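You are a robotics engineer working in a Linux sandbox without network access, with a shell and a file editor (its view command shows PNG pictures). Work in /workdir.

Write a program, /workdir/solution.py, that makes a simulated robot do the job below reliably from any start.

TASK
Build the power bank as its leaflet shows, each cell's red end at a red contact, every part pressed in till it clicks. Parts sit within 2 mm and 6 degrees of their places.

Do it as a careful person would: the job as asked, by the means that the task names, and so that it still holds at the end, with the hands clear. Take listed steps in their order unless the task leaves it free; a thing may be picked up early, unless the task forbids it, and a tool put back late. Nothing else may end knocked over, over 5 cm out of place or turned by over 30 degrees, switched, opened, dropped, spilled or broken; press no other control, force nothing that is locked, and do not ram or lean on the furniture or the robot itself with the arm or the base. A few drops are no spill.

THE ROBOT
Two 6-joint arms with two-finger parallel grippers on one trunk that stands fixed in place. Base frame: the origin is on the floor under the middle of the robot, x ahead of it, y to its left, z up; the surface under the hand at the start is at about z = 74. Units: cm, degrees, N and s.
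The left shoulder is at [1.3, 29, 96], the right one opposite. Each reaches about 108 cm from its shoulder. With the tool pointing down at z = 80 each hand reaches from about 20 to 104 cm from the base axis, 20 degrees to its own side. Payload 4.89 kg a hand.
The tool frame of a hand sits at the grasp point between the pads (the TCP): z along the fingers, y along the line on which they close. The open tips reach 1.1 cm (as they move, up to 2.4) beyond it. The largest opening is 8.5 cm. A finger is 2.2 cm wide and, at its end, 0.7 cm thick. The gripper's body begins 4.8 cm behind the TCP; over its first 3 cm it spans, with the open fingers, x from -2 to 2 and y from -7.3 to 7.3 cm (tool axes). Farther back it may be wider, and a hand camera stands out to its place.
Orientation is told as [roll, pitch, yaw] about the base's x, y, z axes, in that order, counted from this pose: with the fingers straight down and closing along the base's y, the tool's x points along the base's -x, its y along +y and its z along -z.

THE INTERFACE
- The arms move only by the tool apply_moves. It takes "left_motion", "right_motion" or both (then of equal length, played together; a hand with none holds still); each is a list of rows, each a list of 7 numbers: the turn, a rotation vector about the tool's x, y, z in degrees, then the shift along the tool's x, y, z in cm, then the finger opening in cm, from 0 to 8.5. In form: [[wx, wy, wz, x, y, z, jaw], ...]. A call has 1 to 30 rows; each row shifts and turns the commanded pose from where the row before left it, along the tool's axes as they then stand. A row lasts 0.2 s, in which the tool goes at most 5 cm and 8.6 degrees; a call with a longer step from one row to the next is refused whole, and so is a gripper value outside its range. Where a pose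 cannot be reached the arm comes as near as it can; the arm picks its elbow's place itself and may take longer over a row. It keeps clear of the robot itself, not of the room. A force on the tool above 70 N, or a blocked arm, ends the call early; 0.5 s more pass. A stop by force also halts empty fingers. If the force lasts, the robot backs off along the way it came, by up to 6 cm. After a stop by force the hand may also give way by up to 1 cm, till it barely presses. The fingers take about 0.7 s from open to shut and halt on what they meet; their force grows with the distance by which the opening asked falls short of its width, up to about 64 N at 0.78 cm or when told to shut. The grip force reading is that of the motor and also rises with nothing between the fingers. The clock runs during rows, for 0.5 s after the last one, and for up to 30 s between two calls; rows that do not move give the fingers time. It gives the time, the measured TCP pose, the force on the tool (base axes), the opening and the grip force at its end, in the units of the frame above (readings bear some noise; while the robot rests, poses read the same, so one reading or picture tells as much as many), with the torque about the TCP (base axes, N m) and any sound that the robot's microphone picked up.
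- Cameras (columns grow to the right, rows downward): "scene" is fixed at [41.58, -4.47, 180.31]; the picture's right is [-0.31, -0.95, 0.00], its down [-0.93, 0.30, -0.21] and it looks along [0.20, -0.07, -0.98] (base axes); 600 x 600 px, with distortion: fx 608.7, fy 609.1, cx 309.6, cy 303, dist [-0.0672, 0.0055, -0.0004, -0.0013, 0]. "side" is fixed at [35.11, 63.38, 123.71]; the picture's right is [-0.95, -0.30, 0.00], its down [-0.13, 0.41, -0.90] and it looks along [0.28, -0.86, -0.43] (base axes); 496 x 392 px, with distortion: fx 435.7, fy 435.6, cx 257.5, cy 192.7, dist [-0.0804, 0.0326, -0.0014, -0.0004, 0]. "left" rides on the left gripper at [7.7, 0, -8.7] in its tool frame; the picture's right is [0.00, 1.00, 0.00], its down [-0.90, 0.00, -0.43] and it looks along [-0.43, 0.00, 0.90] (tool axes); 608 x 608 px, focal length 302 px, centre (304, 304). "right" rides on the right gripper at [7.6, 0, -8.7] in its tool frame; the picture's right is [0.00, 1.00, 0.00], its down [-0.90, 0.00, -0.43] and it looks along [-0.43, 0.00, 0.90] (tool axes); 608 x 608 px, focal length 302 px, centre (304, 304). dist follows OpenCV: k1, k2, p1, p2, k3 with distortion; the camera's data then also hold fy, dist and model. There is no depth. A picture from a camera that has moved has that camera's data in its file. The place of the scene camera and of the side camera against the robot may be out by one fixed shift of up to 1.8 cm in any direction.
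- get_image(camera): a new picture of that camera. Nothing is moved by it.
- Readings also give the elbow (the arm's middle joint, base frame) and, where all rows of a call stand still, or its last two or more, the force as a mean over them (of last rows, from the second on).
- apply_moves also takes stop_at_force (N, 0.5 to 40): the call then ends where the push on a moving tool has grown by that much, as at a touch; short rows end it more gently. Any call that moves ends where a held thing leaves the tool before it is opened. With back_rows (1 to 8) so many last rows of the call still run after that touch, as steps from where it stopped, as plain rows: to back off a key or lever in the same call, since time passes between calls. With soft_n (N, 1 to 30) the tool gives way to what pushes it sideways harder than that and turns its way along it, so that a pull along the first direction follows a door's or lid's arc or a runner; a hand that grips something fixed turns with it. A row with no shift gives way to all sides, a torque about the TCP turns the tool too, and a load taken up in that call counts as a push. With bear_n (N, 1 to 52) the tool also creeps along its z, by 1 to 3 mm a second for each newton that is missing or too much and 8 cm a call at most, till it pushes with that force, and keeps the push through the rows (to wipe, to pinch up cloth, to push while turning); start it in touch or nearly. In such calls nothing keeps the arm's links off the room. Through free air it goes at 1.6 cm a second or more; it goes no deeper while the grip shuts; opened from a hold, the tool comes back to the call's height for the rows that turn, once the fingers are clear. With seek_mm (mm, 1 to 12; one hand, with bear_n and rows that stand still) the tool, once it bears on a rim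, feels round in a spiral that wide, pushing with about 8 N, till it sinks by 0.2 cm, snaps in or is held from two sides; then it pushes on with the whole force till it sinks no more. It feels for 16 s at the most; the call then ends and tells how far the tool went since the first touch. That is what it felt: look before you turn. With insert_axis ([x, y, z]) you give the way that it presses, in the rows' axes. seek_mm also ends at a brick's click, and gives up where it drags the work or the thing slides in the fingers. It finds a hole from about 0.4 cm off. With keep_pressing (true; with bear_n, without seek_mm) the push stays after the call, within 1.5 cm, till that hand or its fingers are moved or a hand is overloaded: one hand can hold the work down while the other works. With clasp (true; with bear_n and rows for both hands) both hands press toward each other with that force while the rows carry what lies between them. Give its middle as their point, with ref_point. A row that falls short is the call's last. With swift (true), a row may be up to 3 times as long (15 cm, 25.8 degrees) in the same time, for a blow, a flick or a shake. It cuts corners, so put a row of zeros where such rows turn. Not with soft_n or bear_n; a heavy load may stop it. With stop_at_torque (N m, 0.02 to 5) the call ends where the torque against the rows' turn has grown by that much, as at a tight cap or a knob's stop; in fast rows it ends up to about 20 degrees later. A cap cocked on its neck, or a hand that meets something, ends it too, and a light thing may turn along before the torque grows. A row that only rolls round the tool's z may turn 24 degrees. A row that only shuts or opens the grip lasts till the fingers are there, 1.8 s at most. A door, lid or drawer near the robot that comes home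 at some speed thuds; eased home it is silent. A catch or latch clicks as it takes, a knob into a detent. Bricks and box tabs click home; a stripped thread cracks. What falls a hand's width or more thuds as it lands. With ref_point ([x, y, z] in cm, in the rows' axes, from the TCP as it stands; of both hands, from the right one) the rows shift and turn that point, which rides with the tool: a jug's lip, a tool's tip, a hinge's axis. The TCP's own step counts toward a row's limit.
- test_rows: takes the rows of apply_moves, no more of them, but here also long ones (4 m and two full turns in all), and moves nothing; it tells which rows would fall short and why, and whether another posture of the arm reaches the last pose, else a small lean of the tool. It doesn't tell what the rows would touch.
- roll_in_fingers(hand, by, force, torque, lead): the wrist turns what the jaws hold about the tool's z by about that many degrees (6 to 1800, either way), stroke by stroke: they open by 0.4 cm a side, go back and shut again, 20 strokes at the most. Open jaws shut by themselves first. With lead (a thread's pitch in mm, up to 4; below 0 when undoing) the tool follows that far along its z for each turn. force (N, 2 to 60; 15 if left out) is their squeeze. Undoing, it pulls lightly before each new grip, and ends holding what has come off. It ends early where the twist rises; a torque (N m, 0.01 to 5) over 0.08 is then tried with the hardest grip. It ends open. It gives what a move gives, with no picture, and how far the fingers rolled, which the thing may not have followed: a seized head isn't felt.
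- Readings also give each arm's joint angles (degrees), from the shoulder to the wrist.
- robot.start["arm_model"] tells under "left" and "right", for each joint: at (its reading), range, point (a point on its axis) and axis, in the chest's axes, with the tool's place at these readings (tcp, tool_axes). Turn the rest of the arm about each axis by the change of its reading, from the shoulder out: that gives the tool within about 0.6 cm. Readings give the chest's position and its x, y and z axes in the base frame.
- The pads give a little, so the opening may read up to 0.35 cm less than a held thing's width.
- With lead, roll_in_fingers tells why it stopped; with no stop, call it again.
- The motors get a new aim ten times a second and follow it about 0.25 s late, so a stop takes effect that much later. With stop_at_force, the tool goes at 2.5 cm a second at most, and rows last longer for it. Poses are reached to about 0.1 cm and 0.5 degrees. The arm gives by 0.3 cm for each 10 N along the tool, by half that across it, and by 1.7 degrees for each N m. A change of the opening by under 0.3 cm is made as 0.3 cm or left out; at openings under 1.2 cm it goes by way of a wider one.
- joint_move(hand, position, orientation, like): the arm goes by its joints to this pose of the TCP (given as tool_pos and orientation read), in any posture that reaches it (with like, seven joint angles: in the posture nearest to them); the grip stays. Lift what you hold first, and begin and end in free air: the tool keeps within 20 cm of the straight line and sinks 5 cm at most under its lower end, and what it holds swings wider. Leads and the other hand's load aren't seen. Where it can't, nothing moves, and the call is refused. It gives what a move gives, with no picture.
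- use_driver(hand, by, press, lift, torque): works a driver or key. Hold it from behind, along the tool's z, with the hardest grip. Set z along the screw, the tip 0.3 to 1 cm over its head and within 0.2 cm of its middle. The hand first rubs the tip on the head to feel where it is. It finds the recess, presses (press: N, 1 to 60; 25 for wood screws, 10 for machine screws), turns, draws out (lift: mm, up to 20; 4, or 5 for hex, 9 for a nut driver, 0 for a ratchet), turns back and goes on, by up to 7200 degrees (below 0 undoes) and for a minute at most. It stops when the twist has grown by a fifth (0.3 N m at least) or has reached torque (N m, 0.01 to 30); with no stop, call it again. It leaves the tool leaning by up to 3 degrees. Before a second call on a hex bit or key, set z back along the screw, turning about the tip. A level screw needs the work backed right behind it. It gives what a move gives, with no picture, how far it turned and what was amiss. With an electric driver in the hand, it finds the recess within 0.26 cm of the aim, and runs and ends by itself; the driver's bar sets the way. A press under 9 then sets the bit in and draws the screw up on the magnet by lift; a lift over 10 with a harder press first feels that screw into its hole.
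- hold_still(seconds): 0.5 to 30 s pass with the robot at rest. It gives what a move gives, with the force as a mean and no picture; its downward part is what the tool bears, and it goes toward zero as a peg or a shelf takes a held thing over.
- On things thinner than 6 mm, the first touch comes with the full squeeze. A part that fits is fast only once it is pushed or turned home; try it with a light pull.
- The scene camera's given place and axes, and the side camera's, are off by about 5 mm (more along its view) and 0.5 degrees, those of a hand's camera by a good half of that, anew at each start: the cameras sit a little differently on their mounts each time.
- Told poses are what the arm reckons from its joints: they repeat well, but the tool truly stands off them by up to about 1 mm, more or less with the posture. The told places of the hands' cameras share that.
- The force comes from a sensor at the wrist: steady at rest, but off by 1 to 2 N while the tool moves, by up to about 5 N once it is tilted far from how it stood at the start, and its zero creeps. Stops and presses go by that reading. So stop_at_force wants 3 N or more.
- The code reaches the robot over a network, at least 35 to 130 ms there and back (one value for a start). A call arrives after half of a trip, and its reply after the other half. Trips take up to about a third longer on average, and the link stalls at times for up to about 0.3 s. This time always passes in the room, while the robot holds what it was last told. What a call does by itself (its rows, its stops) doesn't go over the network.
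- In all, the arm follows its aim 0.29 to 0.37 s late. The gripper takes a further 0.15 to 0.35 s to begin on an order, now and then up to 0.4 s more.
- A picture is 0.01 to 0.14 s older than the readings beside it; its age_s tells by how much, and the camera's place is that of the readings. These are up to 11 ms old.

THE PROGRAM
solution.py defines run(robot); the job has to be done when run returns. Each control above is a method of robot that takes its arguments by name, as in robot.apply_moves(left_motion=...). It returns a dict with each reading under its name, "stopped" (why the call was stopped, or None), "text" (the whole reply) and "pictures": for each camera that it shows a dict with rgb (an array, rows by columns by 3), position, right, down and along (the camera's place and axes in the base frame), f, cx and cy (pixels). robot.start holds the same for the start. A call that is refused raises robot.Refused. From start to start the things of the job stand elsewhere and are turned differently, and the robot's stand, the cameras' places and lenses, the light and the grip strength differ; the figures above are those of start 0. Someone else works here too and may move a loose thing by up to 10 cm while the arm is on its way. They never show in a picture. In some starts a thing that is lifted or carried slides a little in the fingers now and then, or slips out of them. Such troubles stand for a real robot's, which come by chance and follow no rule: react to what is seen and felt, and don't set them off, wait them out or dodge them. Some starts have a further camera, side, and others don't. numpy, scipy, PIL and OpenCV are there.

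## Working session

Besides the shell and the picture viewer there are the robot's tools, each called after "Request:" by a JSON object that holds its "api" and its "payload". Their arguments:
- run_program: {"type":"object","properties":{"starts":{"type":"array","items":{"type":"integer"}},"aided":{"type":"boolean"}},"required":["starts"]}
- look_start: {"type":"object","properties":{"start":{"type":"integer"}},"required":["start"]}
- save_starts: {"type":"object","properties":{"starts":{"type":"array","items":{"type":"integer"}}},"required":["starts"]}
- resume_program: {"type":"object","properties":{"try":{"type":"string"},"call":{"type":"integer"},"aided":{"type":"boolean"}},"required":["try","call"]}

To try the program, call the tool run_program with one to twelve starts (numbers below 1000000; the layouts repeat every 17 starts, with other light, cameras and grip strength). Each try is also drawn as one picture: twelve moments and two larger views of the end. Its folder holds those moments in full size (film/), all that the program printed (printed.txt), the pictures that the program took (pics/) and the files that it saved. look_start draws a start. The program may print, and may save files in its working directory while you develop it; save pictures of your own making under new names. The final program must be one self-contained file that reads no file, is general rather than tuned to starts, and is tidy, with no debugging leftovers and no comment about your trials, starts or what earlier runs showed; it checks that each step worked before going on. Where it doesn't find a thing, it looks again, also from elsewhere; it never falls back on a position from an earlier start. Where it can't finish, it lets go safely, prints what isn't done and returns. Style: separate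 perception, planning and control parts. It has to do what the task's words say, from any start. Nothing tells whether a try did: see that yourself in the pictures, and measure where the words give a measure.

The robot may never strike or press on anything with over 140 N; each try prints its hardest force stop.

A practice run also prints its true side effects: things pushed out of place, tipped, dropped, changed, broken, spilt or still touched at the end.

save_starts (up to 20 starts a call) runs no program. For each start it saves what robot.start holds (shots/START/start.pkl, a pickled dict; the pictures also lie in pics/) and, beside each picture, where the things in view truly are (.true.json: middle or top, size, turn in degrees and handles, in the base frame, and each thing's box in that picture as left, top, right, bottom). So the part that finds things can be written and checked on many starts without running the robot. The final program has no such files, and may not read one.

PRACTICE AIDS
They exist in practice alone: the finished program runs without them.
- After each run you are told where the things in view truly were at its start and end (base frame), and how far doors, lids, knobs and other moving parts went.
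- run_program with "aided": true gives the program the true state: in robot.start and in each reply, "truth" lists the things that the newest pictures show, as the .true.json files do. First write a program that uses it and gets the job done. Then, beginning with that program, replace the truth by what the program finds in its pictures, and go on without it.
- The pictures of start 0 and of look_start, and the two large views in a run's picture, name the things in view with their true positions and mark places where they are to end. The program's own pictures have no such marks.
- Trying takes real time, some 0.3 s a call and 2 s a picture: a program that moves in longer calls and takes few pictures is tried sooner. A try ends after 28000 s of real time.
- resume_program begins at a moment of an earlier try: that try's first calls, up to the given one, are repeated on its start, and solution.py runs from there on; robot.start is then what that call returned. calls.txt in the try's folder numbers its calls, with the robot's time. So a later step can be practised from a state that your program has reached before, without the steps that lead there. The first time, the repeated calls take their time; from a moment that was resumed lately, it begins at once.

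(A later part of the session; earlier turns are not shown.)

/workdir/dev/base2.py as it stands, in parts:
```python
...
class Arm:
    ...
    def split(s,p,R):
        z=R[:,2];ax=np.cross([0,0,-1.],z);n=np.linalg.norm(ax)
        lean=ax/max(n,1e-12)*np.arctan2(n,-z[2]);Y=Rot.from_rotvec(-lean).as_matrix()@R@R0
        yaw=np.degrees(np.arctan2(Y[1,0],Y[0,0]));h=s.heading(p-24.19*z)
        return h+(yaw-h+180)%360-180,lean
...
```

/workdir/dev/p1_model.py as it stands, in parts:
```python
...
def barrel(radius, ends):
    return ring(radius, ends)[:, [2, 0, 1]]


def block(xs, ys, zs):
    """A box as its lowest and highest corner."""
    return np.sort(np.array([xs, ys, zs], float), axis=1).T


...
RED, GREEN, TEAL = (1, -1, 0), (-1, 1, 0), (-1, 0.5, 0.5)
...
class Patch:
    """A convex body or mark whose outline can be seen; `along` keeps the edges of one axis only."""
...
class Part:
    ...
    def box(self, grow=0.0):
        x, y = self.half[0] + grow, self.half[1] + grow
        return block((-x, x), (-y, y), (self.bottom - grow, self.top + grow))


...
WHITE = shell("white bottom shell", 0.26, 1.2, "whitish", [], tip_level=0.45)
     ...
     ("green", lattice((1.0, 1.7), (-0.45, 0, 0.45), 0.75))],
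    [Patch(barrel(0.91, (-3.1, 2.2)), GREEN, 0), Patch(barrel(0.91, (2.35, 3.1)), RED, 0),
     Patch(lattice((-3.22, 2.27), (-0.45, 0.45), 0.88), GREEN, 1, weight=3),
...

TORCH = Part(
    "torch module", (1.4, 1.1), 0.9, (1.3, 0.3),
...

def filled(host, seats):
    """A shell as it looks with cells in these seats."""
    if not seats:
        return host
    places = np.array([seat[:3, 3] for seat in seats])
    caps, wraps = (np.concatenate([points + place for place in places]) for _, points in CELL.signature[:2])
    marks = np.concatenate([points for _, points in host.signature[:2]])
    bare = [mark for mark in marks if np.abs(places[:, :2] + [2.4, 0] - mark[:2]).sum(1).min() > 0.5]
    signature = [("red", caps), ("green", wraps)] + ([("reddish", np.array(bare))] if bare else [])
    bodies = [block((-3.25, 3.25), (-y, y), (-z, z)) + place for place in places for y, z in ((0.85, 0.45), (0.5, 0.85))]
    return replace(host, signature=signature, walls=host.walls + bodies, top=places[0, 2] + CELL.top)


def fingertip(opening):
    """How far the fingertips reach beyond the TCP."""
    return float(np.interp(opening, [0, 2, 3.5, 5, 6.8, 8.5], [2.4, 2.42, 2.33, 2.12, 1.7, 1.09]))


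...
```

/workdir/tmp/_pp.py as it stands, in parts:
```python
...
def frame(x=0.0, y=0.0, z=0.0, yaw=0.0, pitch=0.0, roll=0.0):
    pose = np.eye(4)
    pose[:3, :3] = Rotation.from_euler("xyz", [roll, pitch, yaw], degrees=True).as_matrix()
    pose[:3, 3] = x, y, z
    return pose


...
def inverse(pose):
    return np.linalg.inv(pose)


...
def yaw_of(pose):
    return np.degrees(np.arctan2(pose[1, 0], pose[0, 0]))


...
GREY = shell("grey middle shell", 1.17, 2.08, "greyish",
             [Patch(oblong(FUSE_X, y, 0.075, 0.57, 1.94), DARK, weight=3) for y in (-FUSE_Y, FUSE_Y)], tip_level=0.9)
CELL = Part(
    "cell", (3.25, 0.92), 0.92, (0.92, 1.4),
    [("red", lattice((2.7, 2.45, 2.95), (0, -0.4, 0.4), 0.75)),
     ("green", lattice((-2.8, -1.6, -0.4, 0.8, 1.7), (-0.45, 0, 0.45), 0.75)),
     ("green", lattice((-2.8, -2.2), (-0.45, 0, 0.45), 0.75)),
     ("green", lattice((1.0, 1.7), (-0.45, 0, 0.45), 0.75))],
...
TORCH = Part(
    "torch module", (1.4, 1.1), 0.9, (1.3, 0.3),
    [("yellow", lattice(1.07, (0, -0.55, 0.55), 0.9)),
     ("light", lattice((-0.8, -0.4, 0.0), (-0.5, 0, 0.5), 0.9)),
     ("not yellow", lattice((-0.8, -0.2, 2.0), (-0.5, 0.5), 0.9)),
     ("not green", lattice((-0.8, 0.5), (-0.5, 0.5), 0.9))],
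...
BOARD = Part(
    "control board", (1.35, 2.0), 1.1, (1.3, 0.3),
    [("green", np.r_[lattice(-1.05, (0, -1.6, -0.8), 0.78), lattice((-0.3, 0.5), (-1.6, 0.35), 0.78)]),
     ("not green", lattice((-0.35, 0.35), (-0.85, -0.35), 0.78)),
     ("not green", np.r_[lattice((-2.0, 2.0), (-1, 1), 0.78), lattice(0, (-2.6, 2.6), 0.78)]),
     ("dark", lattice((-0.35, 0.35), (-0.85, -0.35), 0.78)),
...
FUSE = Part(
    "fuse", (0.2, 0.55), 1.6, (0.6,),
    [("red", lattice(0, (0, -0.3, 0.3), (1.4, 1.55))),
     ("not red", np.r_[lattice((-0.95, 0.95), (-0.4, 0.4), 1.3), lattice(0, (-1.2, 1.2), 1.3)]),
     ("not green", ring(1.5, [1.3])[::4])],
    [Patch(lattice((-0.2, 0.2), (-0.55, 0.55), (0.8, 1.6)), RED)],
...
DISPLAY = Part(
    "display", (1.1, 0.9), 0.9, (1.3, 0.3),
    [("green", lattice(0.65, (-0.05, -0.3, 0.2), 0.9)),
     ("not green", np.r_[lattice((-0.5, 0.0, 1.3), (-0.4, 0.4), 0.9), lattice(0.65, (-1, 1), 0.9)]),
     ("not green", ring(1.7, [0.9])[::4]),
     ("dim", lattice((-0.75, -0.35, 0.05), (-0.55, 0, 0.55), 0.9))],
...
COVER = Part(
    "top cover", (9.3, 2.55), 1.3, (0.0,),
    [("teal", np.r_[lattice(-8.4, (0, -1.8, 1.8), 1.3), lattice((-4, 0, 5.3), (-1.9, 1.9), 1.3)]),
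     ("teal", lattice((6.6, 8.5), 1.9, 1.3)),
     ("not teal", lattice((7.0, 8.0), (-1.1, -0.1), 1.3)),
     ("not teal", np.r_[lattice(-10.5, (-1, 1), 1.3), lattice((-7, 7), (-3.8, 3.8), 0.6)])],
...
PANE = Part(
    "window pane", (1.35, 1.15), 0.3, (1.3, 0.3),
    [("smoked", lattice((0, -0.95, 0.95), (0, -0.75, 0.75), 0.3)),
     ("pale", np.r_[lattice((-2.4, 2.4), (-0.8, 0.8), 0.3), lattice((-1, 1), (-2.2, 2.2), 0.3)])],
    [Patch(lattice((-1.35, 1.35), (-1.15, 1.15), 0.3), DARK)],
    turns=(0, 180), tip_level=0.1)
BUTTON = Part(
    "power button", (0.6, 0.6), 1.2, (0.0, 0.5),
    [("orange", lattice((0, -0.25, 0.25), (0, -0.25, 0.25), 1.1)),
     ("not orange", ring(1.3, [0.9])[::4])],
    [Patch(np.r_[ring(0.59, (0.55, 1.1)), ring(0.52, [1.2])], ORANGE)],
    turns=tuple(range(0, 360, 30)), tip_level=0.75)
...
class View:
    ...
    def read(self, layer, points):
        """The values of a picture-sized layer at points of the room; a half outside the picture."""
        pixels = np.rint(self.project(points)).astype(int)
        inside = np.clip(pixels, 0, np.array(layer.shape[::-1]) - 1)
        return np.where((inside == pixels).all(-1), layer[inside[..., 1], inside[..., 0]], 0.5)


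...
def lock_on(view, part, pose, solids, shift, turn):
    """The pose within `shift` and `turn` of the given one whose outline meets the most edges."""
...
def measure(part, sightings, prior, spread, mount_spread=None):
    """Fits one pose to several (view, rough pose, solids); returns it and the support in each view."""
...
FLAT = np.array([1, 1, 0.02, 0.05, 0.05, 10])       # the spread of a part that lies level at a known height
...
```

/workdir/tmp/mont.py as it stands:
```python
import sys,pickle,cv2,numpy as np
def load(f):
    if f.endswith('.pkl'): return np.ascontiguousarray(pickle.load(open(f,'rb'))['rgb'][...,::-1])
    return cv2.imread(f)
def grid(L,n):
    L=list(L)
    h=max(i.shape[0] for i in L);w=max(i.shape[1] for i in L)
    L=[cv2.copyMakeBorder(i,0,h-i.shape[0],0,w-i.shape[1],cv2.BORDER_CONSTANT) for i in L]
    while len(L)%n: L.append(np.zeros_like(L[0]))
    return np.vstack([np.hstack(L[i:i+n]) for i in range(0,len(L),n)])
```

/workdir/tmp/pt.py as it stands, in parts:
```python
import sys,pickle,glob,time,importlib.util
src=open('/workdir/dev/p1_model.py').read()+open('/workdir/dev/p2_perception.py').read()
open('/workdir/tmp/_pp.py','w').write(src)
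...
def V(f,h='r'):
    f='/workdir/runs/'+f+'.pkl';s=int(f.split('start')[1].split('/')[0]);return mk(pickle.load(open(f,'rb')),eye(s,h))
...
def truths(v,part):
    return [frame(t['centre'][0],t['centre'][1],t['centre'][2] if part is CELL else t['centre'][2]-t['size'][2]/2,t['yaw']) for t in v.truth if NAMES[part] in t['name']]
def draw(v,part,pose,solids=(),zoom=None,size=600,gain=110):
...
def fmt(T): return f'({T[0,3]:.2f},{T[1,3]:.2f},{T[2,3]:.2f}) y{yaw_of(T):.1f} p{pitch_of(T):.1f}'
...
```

View /workdir/tmp/a.png

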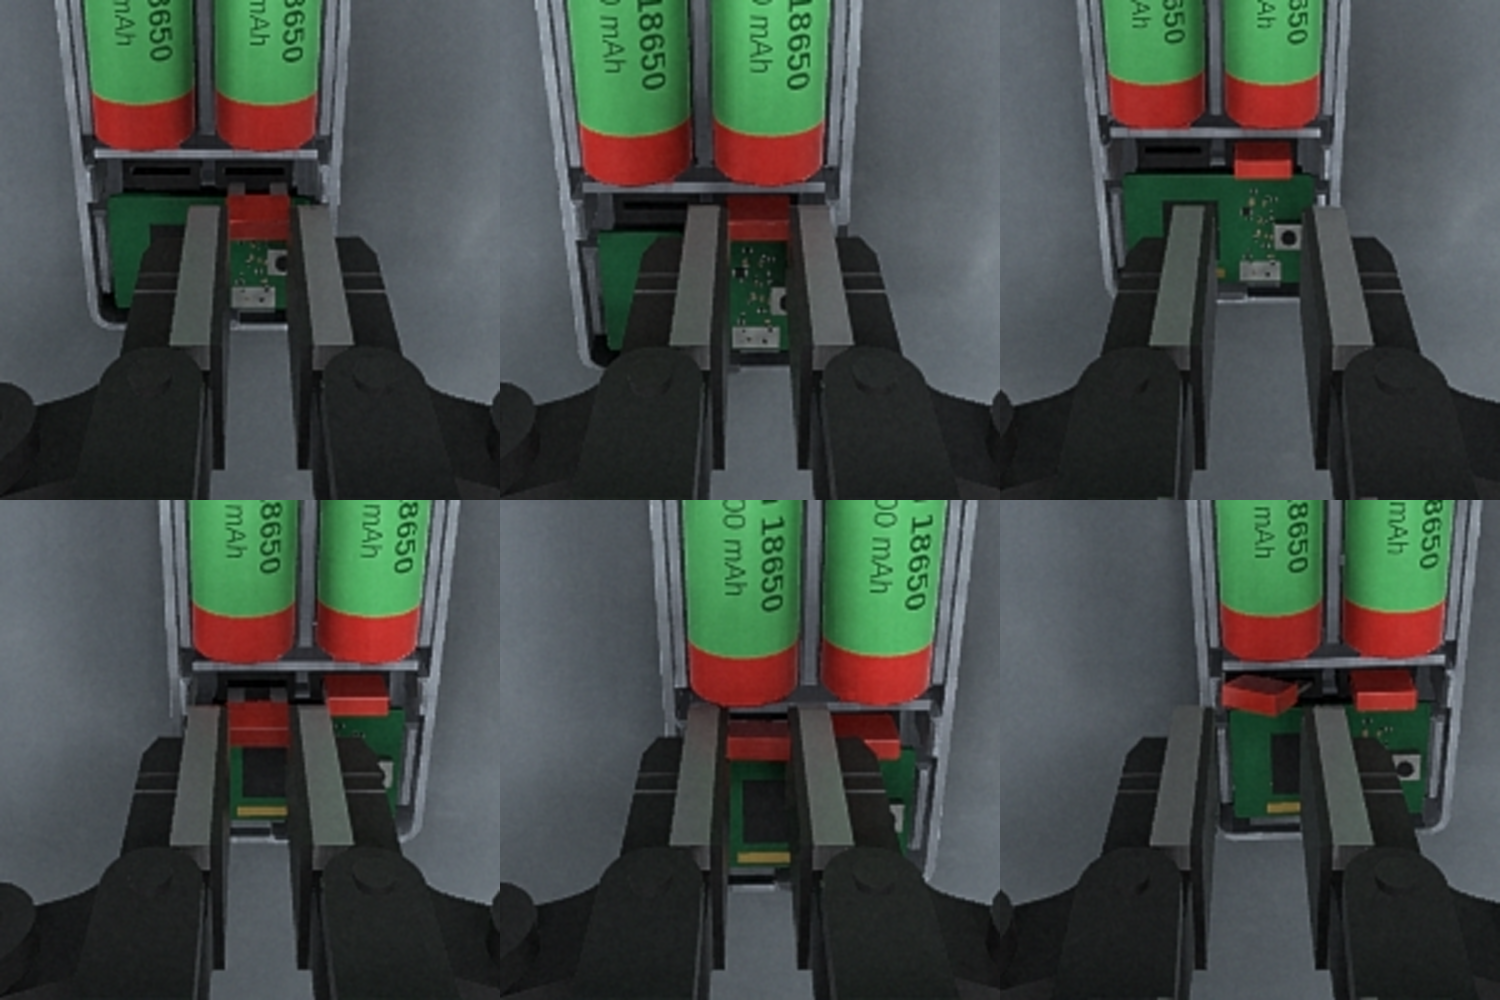

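```bash
cd /workdir && ls runs/008_start16/*.pkl runs/011_start16/*.pkl runs/012_start16/*.pkl | xargs -n1 basename | tr '\n' ' '; cd tmp; cat > t4.py <<'E'
from pt import *
ims=[]
HELD=[0.5,0.15,0.15,0.5,2,1]
for f,part in (('008_start16/c1over',CELL),('008_start16/torchover',TORCH),('008_start16/greyheld',GREY),('012_start16/boardover',BOARD),('014_start16/fuseover1',FUSE),('014_start16/dispover',DISPLAY),('014_start16/coverheld',COVER),('014_start16/coverover',COVER),('014_start16/paneheld',PANE),('014_start16/paneover',PANE),('014_start16/buttonheld',BUTTON),('014_start16/buttonover',BUTTON)):
    try: v=V(f)
    except Exception as e: print(f,e);continue
    T=truths(v,part)
    if not T: print(f,'no truth');continue
    t=min(T,key=lambda t:np.linalg.norm(t[:3,3]-v.hand[:3,3]))
    g=inverse(v.hand)@t
    p0=v.hand@frame(g[0,3],0,g[2,3],180*(abs(yaw_of(g))>90)*(part is not BUTTON))
    o=[]
    for d in (frame(),frame(0.3,0.05,0.0),frame(-0.2,0,-0.2),frame(0,0,0,0,6)):
        p=p0@d;r=lock_on(v,part,p,(),0.6,0);q,s=measure(part,[(v,r,())],p,HELD);o.append((q,s))
    print(f.split('/')[1],'true',fmt(g),*[f'\n    {fmt(inverse(v.hand)@q)} {s[0]:.2f}' for q,s in o])
    ims.append(draw(v,part,o[0][0],size=400))
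cv2.imwrite('a.png',grid(ims,4))
E
python3 t4.py
```

```text
c0in.pkl c0laid.pkl c0over.pkl c1in.pkl c1laid.pkl c1over.pkl c2in.pkl c2laid.pkl c2over.pkl c3in.pkl c3laid.pkl c3over.pkl greyheld.pkl greyin-5.pkl greyin.pkl greyin5.pkl greyover.pkl greyset.pkl greyside.pkl torchin.pkl torchlaid.pkl torchover.pkl boardheld.pkl boardin.pkl boardlaid.pkl boardover.pkl boardset.pkl c4in.pkl c4laid.pkl c4over.pkl c5in.pkl c5laid.pkl c5over.pkl c6in.pkl c6laid.pkl c6over.pkl c7in.pkl c7laid.pkl c7over.pkl boardin.pkl boardlaid.pkl boardset.pkl fuseheld0.pkl fuseheld1.pkl fusein0.pkl fusein1.pkl fuselaid0.pkl fuselaid1.pkl fuseover0.pkl fuseover1.pkl fuseset0.pkl fuseset1.pkl c1over true (0.04,0.03,-2.10) y-0.3 p-0.1 
    (-0.13,0.04,-2.08) y0.1 p-0.5 0.74 
    (-0.12,0.04,-2.09) y0.1 p-0.5 0.74 
    (-0.06,0.04,-2.18) y0.1 p-1.2 0.70 
    (0.12,0.03,-2.14) y0.1 p4.9 0.67
torchover true (0.01,-0.01,-2.95) y0.1 p-0.2 
    (0.06,0.03,-2.96) y0.0 p0.5 0.90 
    (0.07,0.03,-2.98) y0.0 p0.4 0.90 
    (0.15,0.03,-3.08) y0.0 p-0.2 0.90 
    (-0.03,0.03,-2.86) y0.1 p2.2 0.90
greyheld true (-0.04,0.01,-3.11) y-0.1 p0.2 
    (-0.07,0.02,-3.09) y-0.3 p0.3 0.82 
    (-0.07,0.02,-3.09) y-0.3 p0.3 0.82 
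    (-0.07,0.02,-3.09) y-0.3 p0.3 0.82 
    (-0.07,0.02,-3.09) y-0.3 p0.3 0.82
012_start16/boardover [Errno 2] No such file or directory: '/workdir/runs/012_start16/boardover.pkl'
fuseover1 true (-0.52,0.02,-3.62) y0.2 p0.2 
    (-0.59,0.00,-3.62) y0.0 p-0.0 0.87 
    (-0.58,0.05,-3.64) y-0.0 p-0.1 0.87 
    (-0.48,-0.00,-3.80) y0.0 p0.2 0.86 
    (-0.70,-0.00,-3.63) y0.0 p5.6 0.87
dispover true (-0.04,0.05,-2.90) y0.0 p-0.2 
    (-0.02,0.01,-2.89) y-0.0 p-0.6 0.88 
    (-0.01,0.01,-2.91) y-0.0 p-0.6 0.88 
    (0.08,0.01,-3.03) y-0.0 p-0.9 0.88 
    (-0.10,0.01,-2.84) y0.0 p2.5 0.88
coverheld true (-0.01,-0.01,-2.42) y-0.1 p-0.0 
    (-0.03,0.03,-2.46) y-0.5 p0.3 0.83 
    (-0.03,0.03,-2.46) y-0.5 p0.3 0.83 
    (-0.03,0.04,-2.51) y-0.5 p0.4 0.81 
    (-0.03,0.03,-2.49) y-0.5 p0.5 0.83
coverover true (-0.01,-0.01,-2.41) y-0.8 p0.2 
    (-0.06,0.02,-2.46) y-0.5 p0.4 0.85 
    (-0.06,0.02,-2.46) y-0.5 p0.4 0.85 
    (-0.06,0.02,-2.51) y-0.5 p0.5 0.83 
    (-0.06,0.02,-2.49) y-0.5 p0.6 0.85
paneheld true (-0.01,0.04,-2.35) y0.0 p0.1 
    (-0.18,0.03,-2.32) y-0.1 p-1.5 0.75 
    (-0.07,0.04,-2.38) y-0.3 p-0.1 0.71 
    (0.03,0.04,-2.52) y-0.2 p-0.3 0.63 
    (-0.30,0.04,-2.37) y-0.1 p5.8 0.53
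paneover true (-0.07,-0.02,-2.34) y-0.0 p0.1 
    (-0.07,-0.03,-2.35) y-0.1 p0.3 0.69 
    (-0.06,-0.01,-2.37) y-0.0 p0.2 0.69 
    (0.03,-0.01,-2.51) y-0.1 p-0.3 0.68 
    (-0.56,-0.03,-2.35) y0.2 p5.7 0.51
buttonheld true (-0.01,-0.03,-3.05) y67.8 p-0.0 
    (-0.04,0.01,-3.09) y-0.0 p0.0 0.84 
    (-0.03,0.02,-3.10) y-0.0 p-0.0 0.84 
    (0.08,0.01,-3.25) y0.0 p0.1 0.87 
    (-0.13,0.01,-3.08) y0.0 p6.0 0.84
buttonover true (0.04,0.02,-3.01) y67.8 p-0.1 
    (-0.03,0.04,-3.02) y-0.0 p-0.1 0.89 
    (-0.02,0.05,-3.03) y-0.0 p-0.1 0.89 
    (0.08,0.04,-3.18) y0.0 p-0.0 0.88 
    (-0.13,0.04,-3.00) y0.0 p5.9 0.88
```

View /workdir/tmp/a.png

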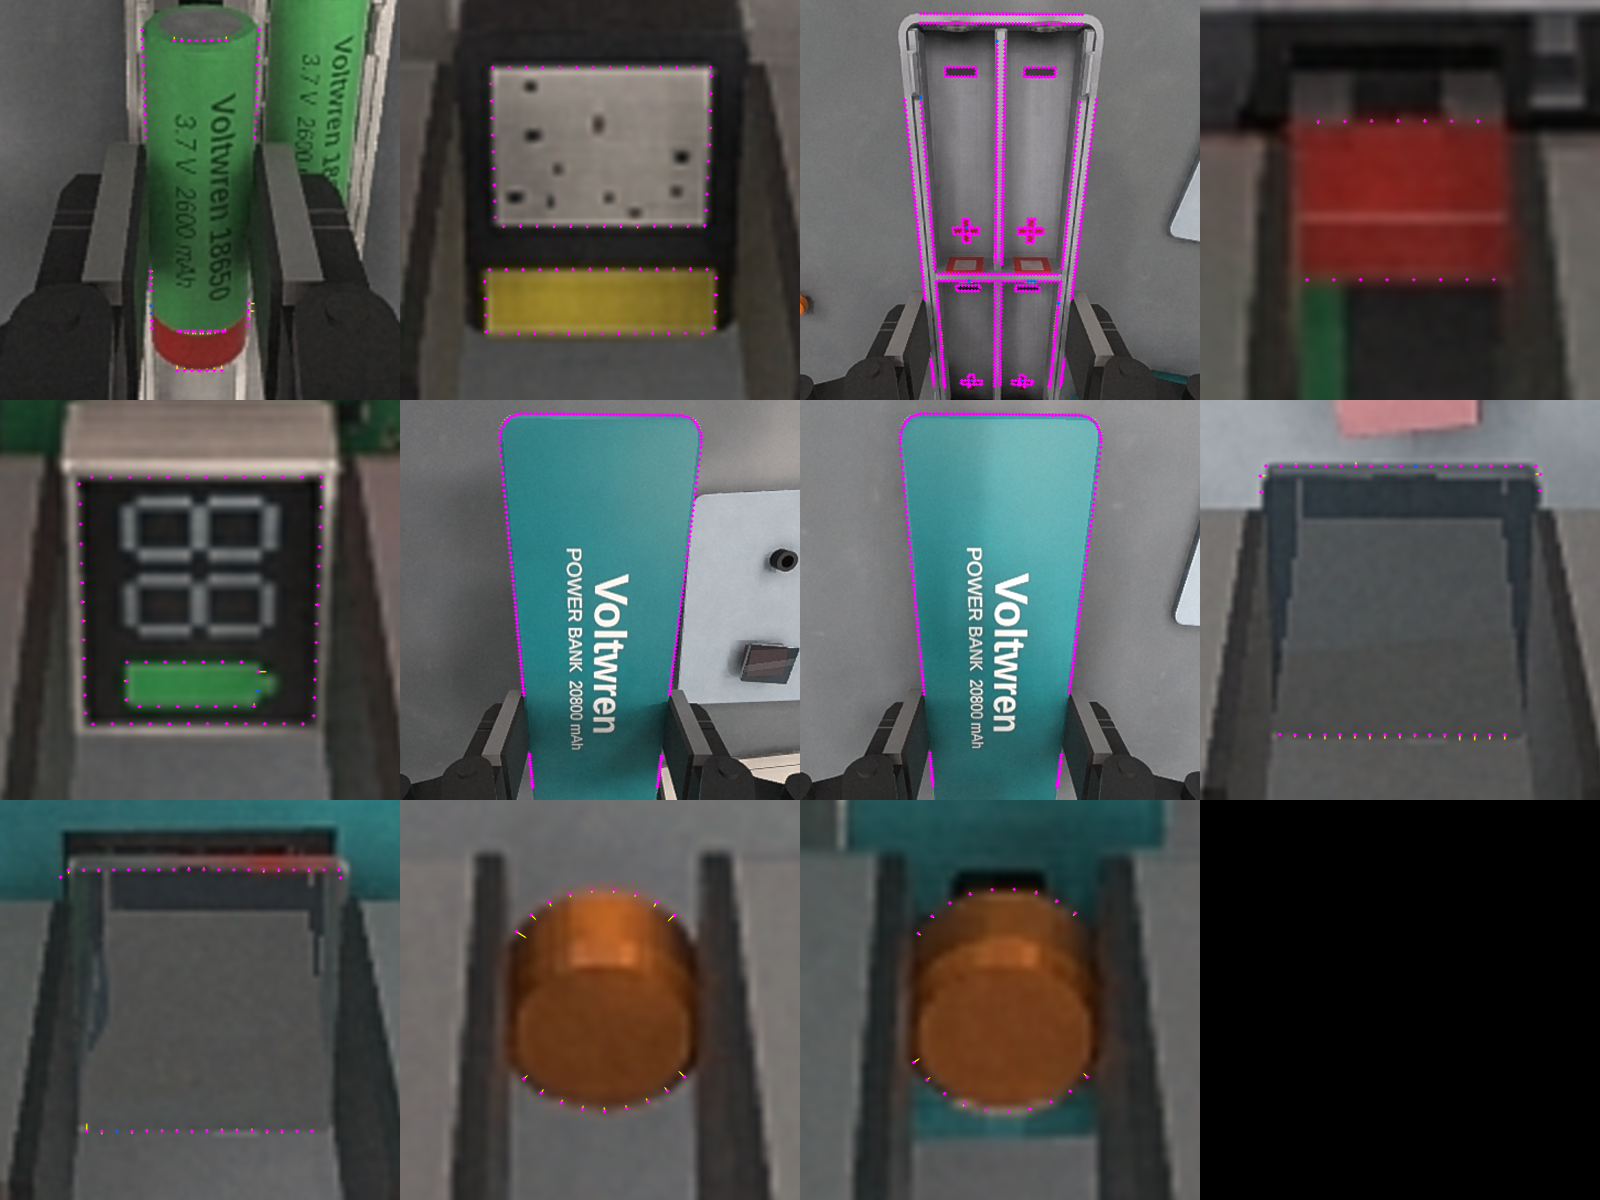

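```bash
cd /workdir && python3 - <<'E'
s=open('dev/p1_model.py').read()
old=s[s.index("    [Patch(barrel(0.91, (-3.1, 2.2)), GREEN, 0)"):s.index("TORCH = Part(")]
new='''    [Patch(np.r_[barrel(0.91, (-3.15, 2.27)), barrel(0.84, [-3.22])], GREEN),
     Patch(np.r_[barrel(0.91, (2.27, 3.13)), barrel(0.84, [3.2])], RED)],
    [block((-3.1, 3.1), (-y, y), (-z, z)) for y, z in ((0.8, 0.4), (0.4, 0.8), (0.63, 0.63))],
    tip_level=-0.22, squeeze=0.4, margin=1.1, bottom=-0.92)

'''
s=s.replace(old,new)
old=s[s.index("def filled("):s.index("def fingertip")]
new='''def filled(host, places):
    """A shell as it looks with cells at these places."""
    if not len(places):
        return host
    caps, wraps = (np.concatenate([points + place for place in places]) for _, points in CELL.signature[:2])
    marks = np.concatenate([points for _, points in host.signature[:2]])
    bare = [mark for mark in marks if np.abs(places[:, :2] + [2.4, 0] - mark[:2]).sum(1).min() > 0.5]
    signature = [("red", caps), ("green", wraps)] + ([("reddish", np.array(bare))] if bare else [])
    patches = [replace(patch, points=patch.points + place, weight=0.3) for place in places for patch in CELL.patches]
    walls = [wall + place for place in places for wall in CELL.walls]
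    return replace(host, signature=signature, patches=host.patches + patches, walls=host.walls + walls,
                   top=places[0, 2] + CELL.top)


'''
s=s.replace(old,new)
open('dev/p1_model.py','w').write(s)
E
cd tmp; cat > t5.py <<'E'
from pt import *
ims=[]
SE=np.array([(-5.72,1.11,0),(-5.72,-1.11,0),(1.39,1.11,0),(1.39,-1.11,0)])
W=lambda n:filled(WHITE,SE[:n]+[0,0,1.18]);G=lambda n:filled(GREY,SE[:n]+[0,0,2.08])
for f,part,kind,held in (('008_start16/c1over',W(1),WHITE,CELL),('008_start16/c3over',W(3),WHITE,CELL),('008_start16/torchover',W(4),WHITE,TORCH),('008_start16/greyside',W(4),WHITE,GREY),('011_start16/c5over',G(1),GREY,CELL),('011_start16/c7over',G(3),GREY,CELL),('011_start16/boardover',G(4),GREY,BOARD),('014_start16/fuseover1',G(4),GREY,FUSE),('014_start16/dispover',BOARD,BOARD,DISPLAY),('014_start16/coverside',G(4),GREY,COVER),('014_start16/paneover',COVER,COVER,PANE),('014_start16/buttonover',COVER,COVER,BUTTON)):
    v=V(f,'l' if f[-6:-4] in('c5','c7') else 'r')
    T=truths(v,kind)
    if not T: print(f,'no truth');continue
    t=T[0];t[2,3]={WHITE:74,GREY:75.2,BOARD:76.37,COVER:77.5}[kind]
    h=min(truths(v,held),key=lambda t:np.linalg.norm(t[:3,3]-v.hand[:3,3]));S=[(h,held.box(0.1))]
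    o=[]
    for d in (frame(),frame(0.5,0.4,0,2),frame(-0.5,-0.5,0,-2),frame(0.6,-0.6,0,0)):
        p=t@d;r=lock_on(v,part,p,S,0.8,4);q,s=measure(part,[(v,r,S)],r,FLAT);o.append((q,s))
    print(f.split('/')[1],*[f'| {fmt(inverse(t)@q)[:-5]} {s[0]:.2f}' for q,s in o])
    ims.append(draw(v,part,o[0][0],S,size=400))
cv2.imwrite('a.png',grid(ims,4))
E
python3 t5.py; python3 t4.py | head -5; python3 t5.py >/dev/null
```

```text
c1over | (0.03,0.00,0.00) y-0.3 0.88 | (0.03,0.00,0.00) y-0.3 0.88 | (0.03,0.00,0.00) y-0.3 0.88 | (0.03,0.00,0.00) y-0.3 0.88
c3over | (-0.00,0.06,0.01) y-0.2 0.88 | (-0.00,0.06,0.01) y-0.2 0.88 | (-0.00,0.06,0.01) y-0.2 0.88 | (-0.00,0.06,0.01) y-0.2 0.88
torchover | (-0.06,0.02,0.00) y0.1  0.89 | (-0.06,0.02,0.00) y0.1  0.89 | (-0.06,0.02,0.00) y0.1  0.89 | (-0.06,0.02,0.00) y0.1  0.89
greyside | (-0.09,-0.03,0.00) y0.4 0.89 | (-0.09,-0.03,0.00) y0.4 0.89 | (-0.09,-0.03,0.00) y0.4 0.89 | (-0.09,-0.03,0.00) y0.4 0.89
c5over | (-0.30,-0.01,0.00) y0.6 0.83 | (-0.30,-0.01,0.00) y0.6 0.83 | (-0.30,-0.01,0.00) y0.5 0.83 | (-0.30,-0.01,0.00) y0.6 0.83
c7over | (-0.29,-0.02,0.05) y0.5 0.82 | (-0.29,-0.02,0.05) y0.5 0.82 | (-0.29,-0.02,0.05) y0.5 0.82 | (-0.29,-0.02,0.05) y0.5 0.82
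boardover | (-0.04,0.00,0.00) y0.4  0.86 | (-0.04,0.00,0.00) y0.4  0.86 | (-0.04,0.00,0.01) y0.4  0.86 | (-0.04,0.00,0.00) y0.4  0.86
fuseover1 | (-0.02,-0.02,0.01) y-0.0  0.82 | (-0.02,-0.02,0.01) y-0.0  0.82 | (-0.02,-0.02,0.01) y-0.0  0.82 | (-0.02,-0.02,0.01) y-0.0  0.82
dispover | (-0.02,-0.04,0.00) y-1.8  0.78 | (-0.02,-0.04,0.00) y-1.8  0.78 | (-0.02,-0.04,0.00) y-1.8  0.78 | (-0.02,-0.04,0.00) y-1.8  0.78
coverside | (-0.05,-0.01,0.01) y0.2 0.80 | (-0.05,-0.01,0.01) y0.2 0.80 | (-0.05,-0.01,0.01) y0.2 0.80 | (-0.05,-0.01,0.01) y0.2 0.80
paneover | (0.05,-0.02,-0.00) y-0.2  0.86 | (0.45,-0.02,-0.00) y-0.2  0.87 | (0.05,-0.02,-0.00) y-0.2  0.86 | (0.47,-0.02,-0.00) y-0.2  0.82
buttonover | (0.06,-0.04,0.01) y0.2 0.86 | (0.06,-0.04,0.01) y0.2 0.86 | (0.06,-0.04,0.01) y0.2 0.86 | (0.06,-0.04,0.01) y0.2 0.86
c1over true (0.04,0.03,-2.10) y-0.3 p-0.1 
    (-0.07,0.03,-2.10) y-0.1 p-0.2 0.75 
    (-0.06,0.03,-2.11) y-0.0 p-0.3 0.75 
    (-0.02,0.03,-2.19) y-0.1 p-0.9 0.74 
    (0.10,0.03,-2.10) y0.0 p4.1 0.62
```

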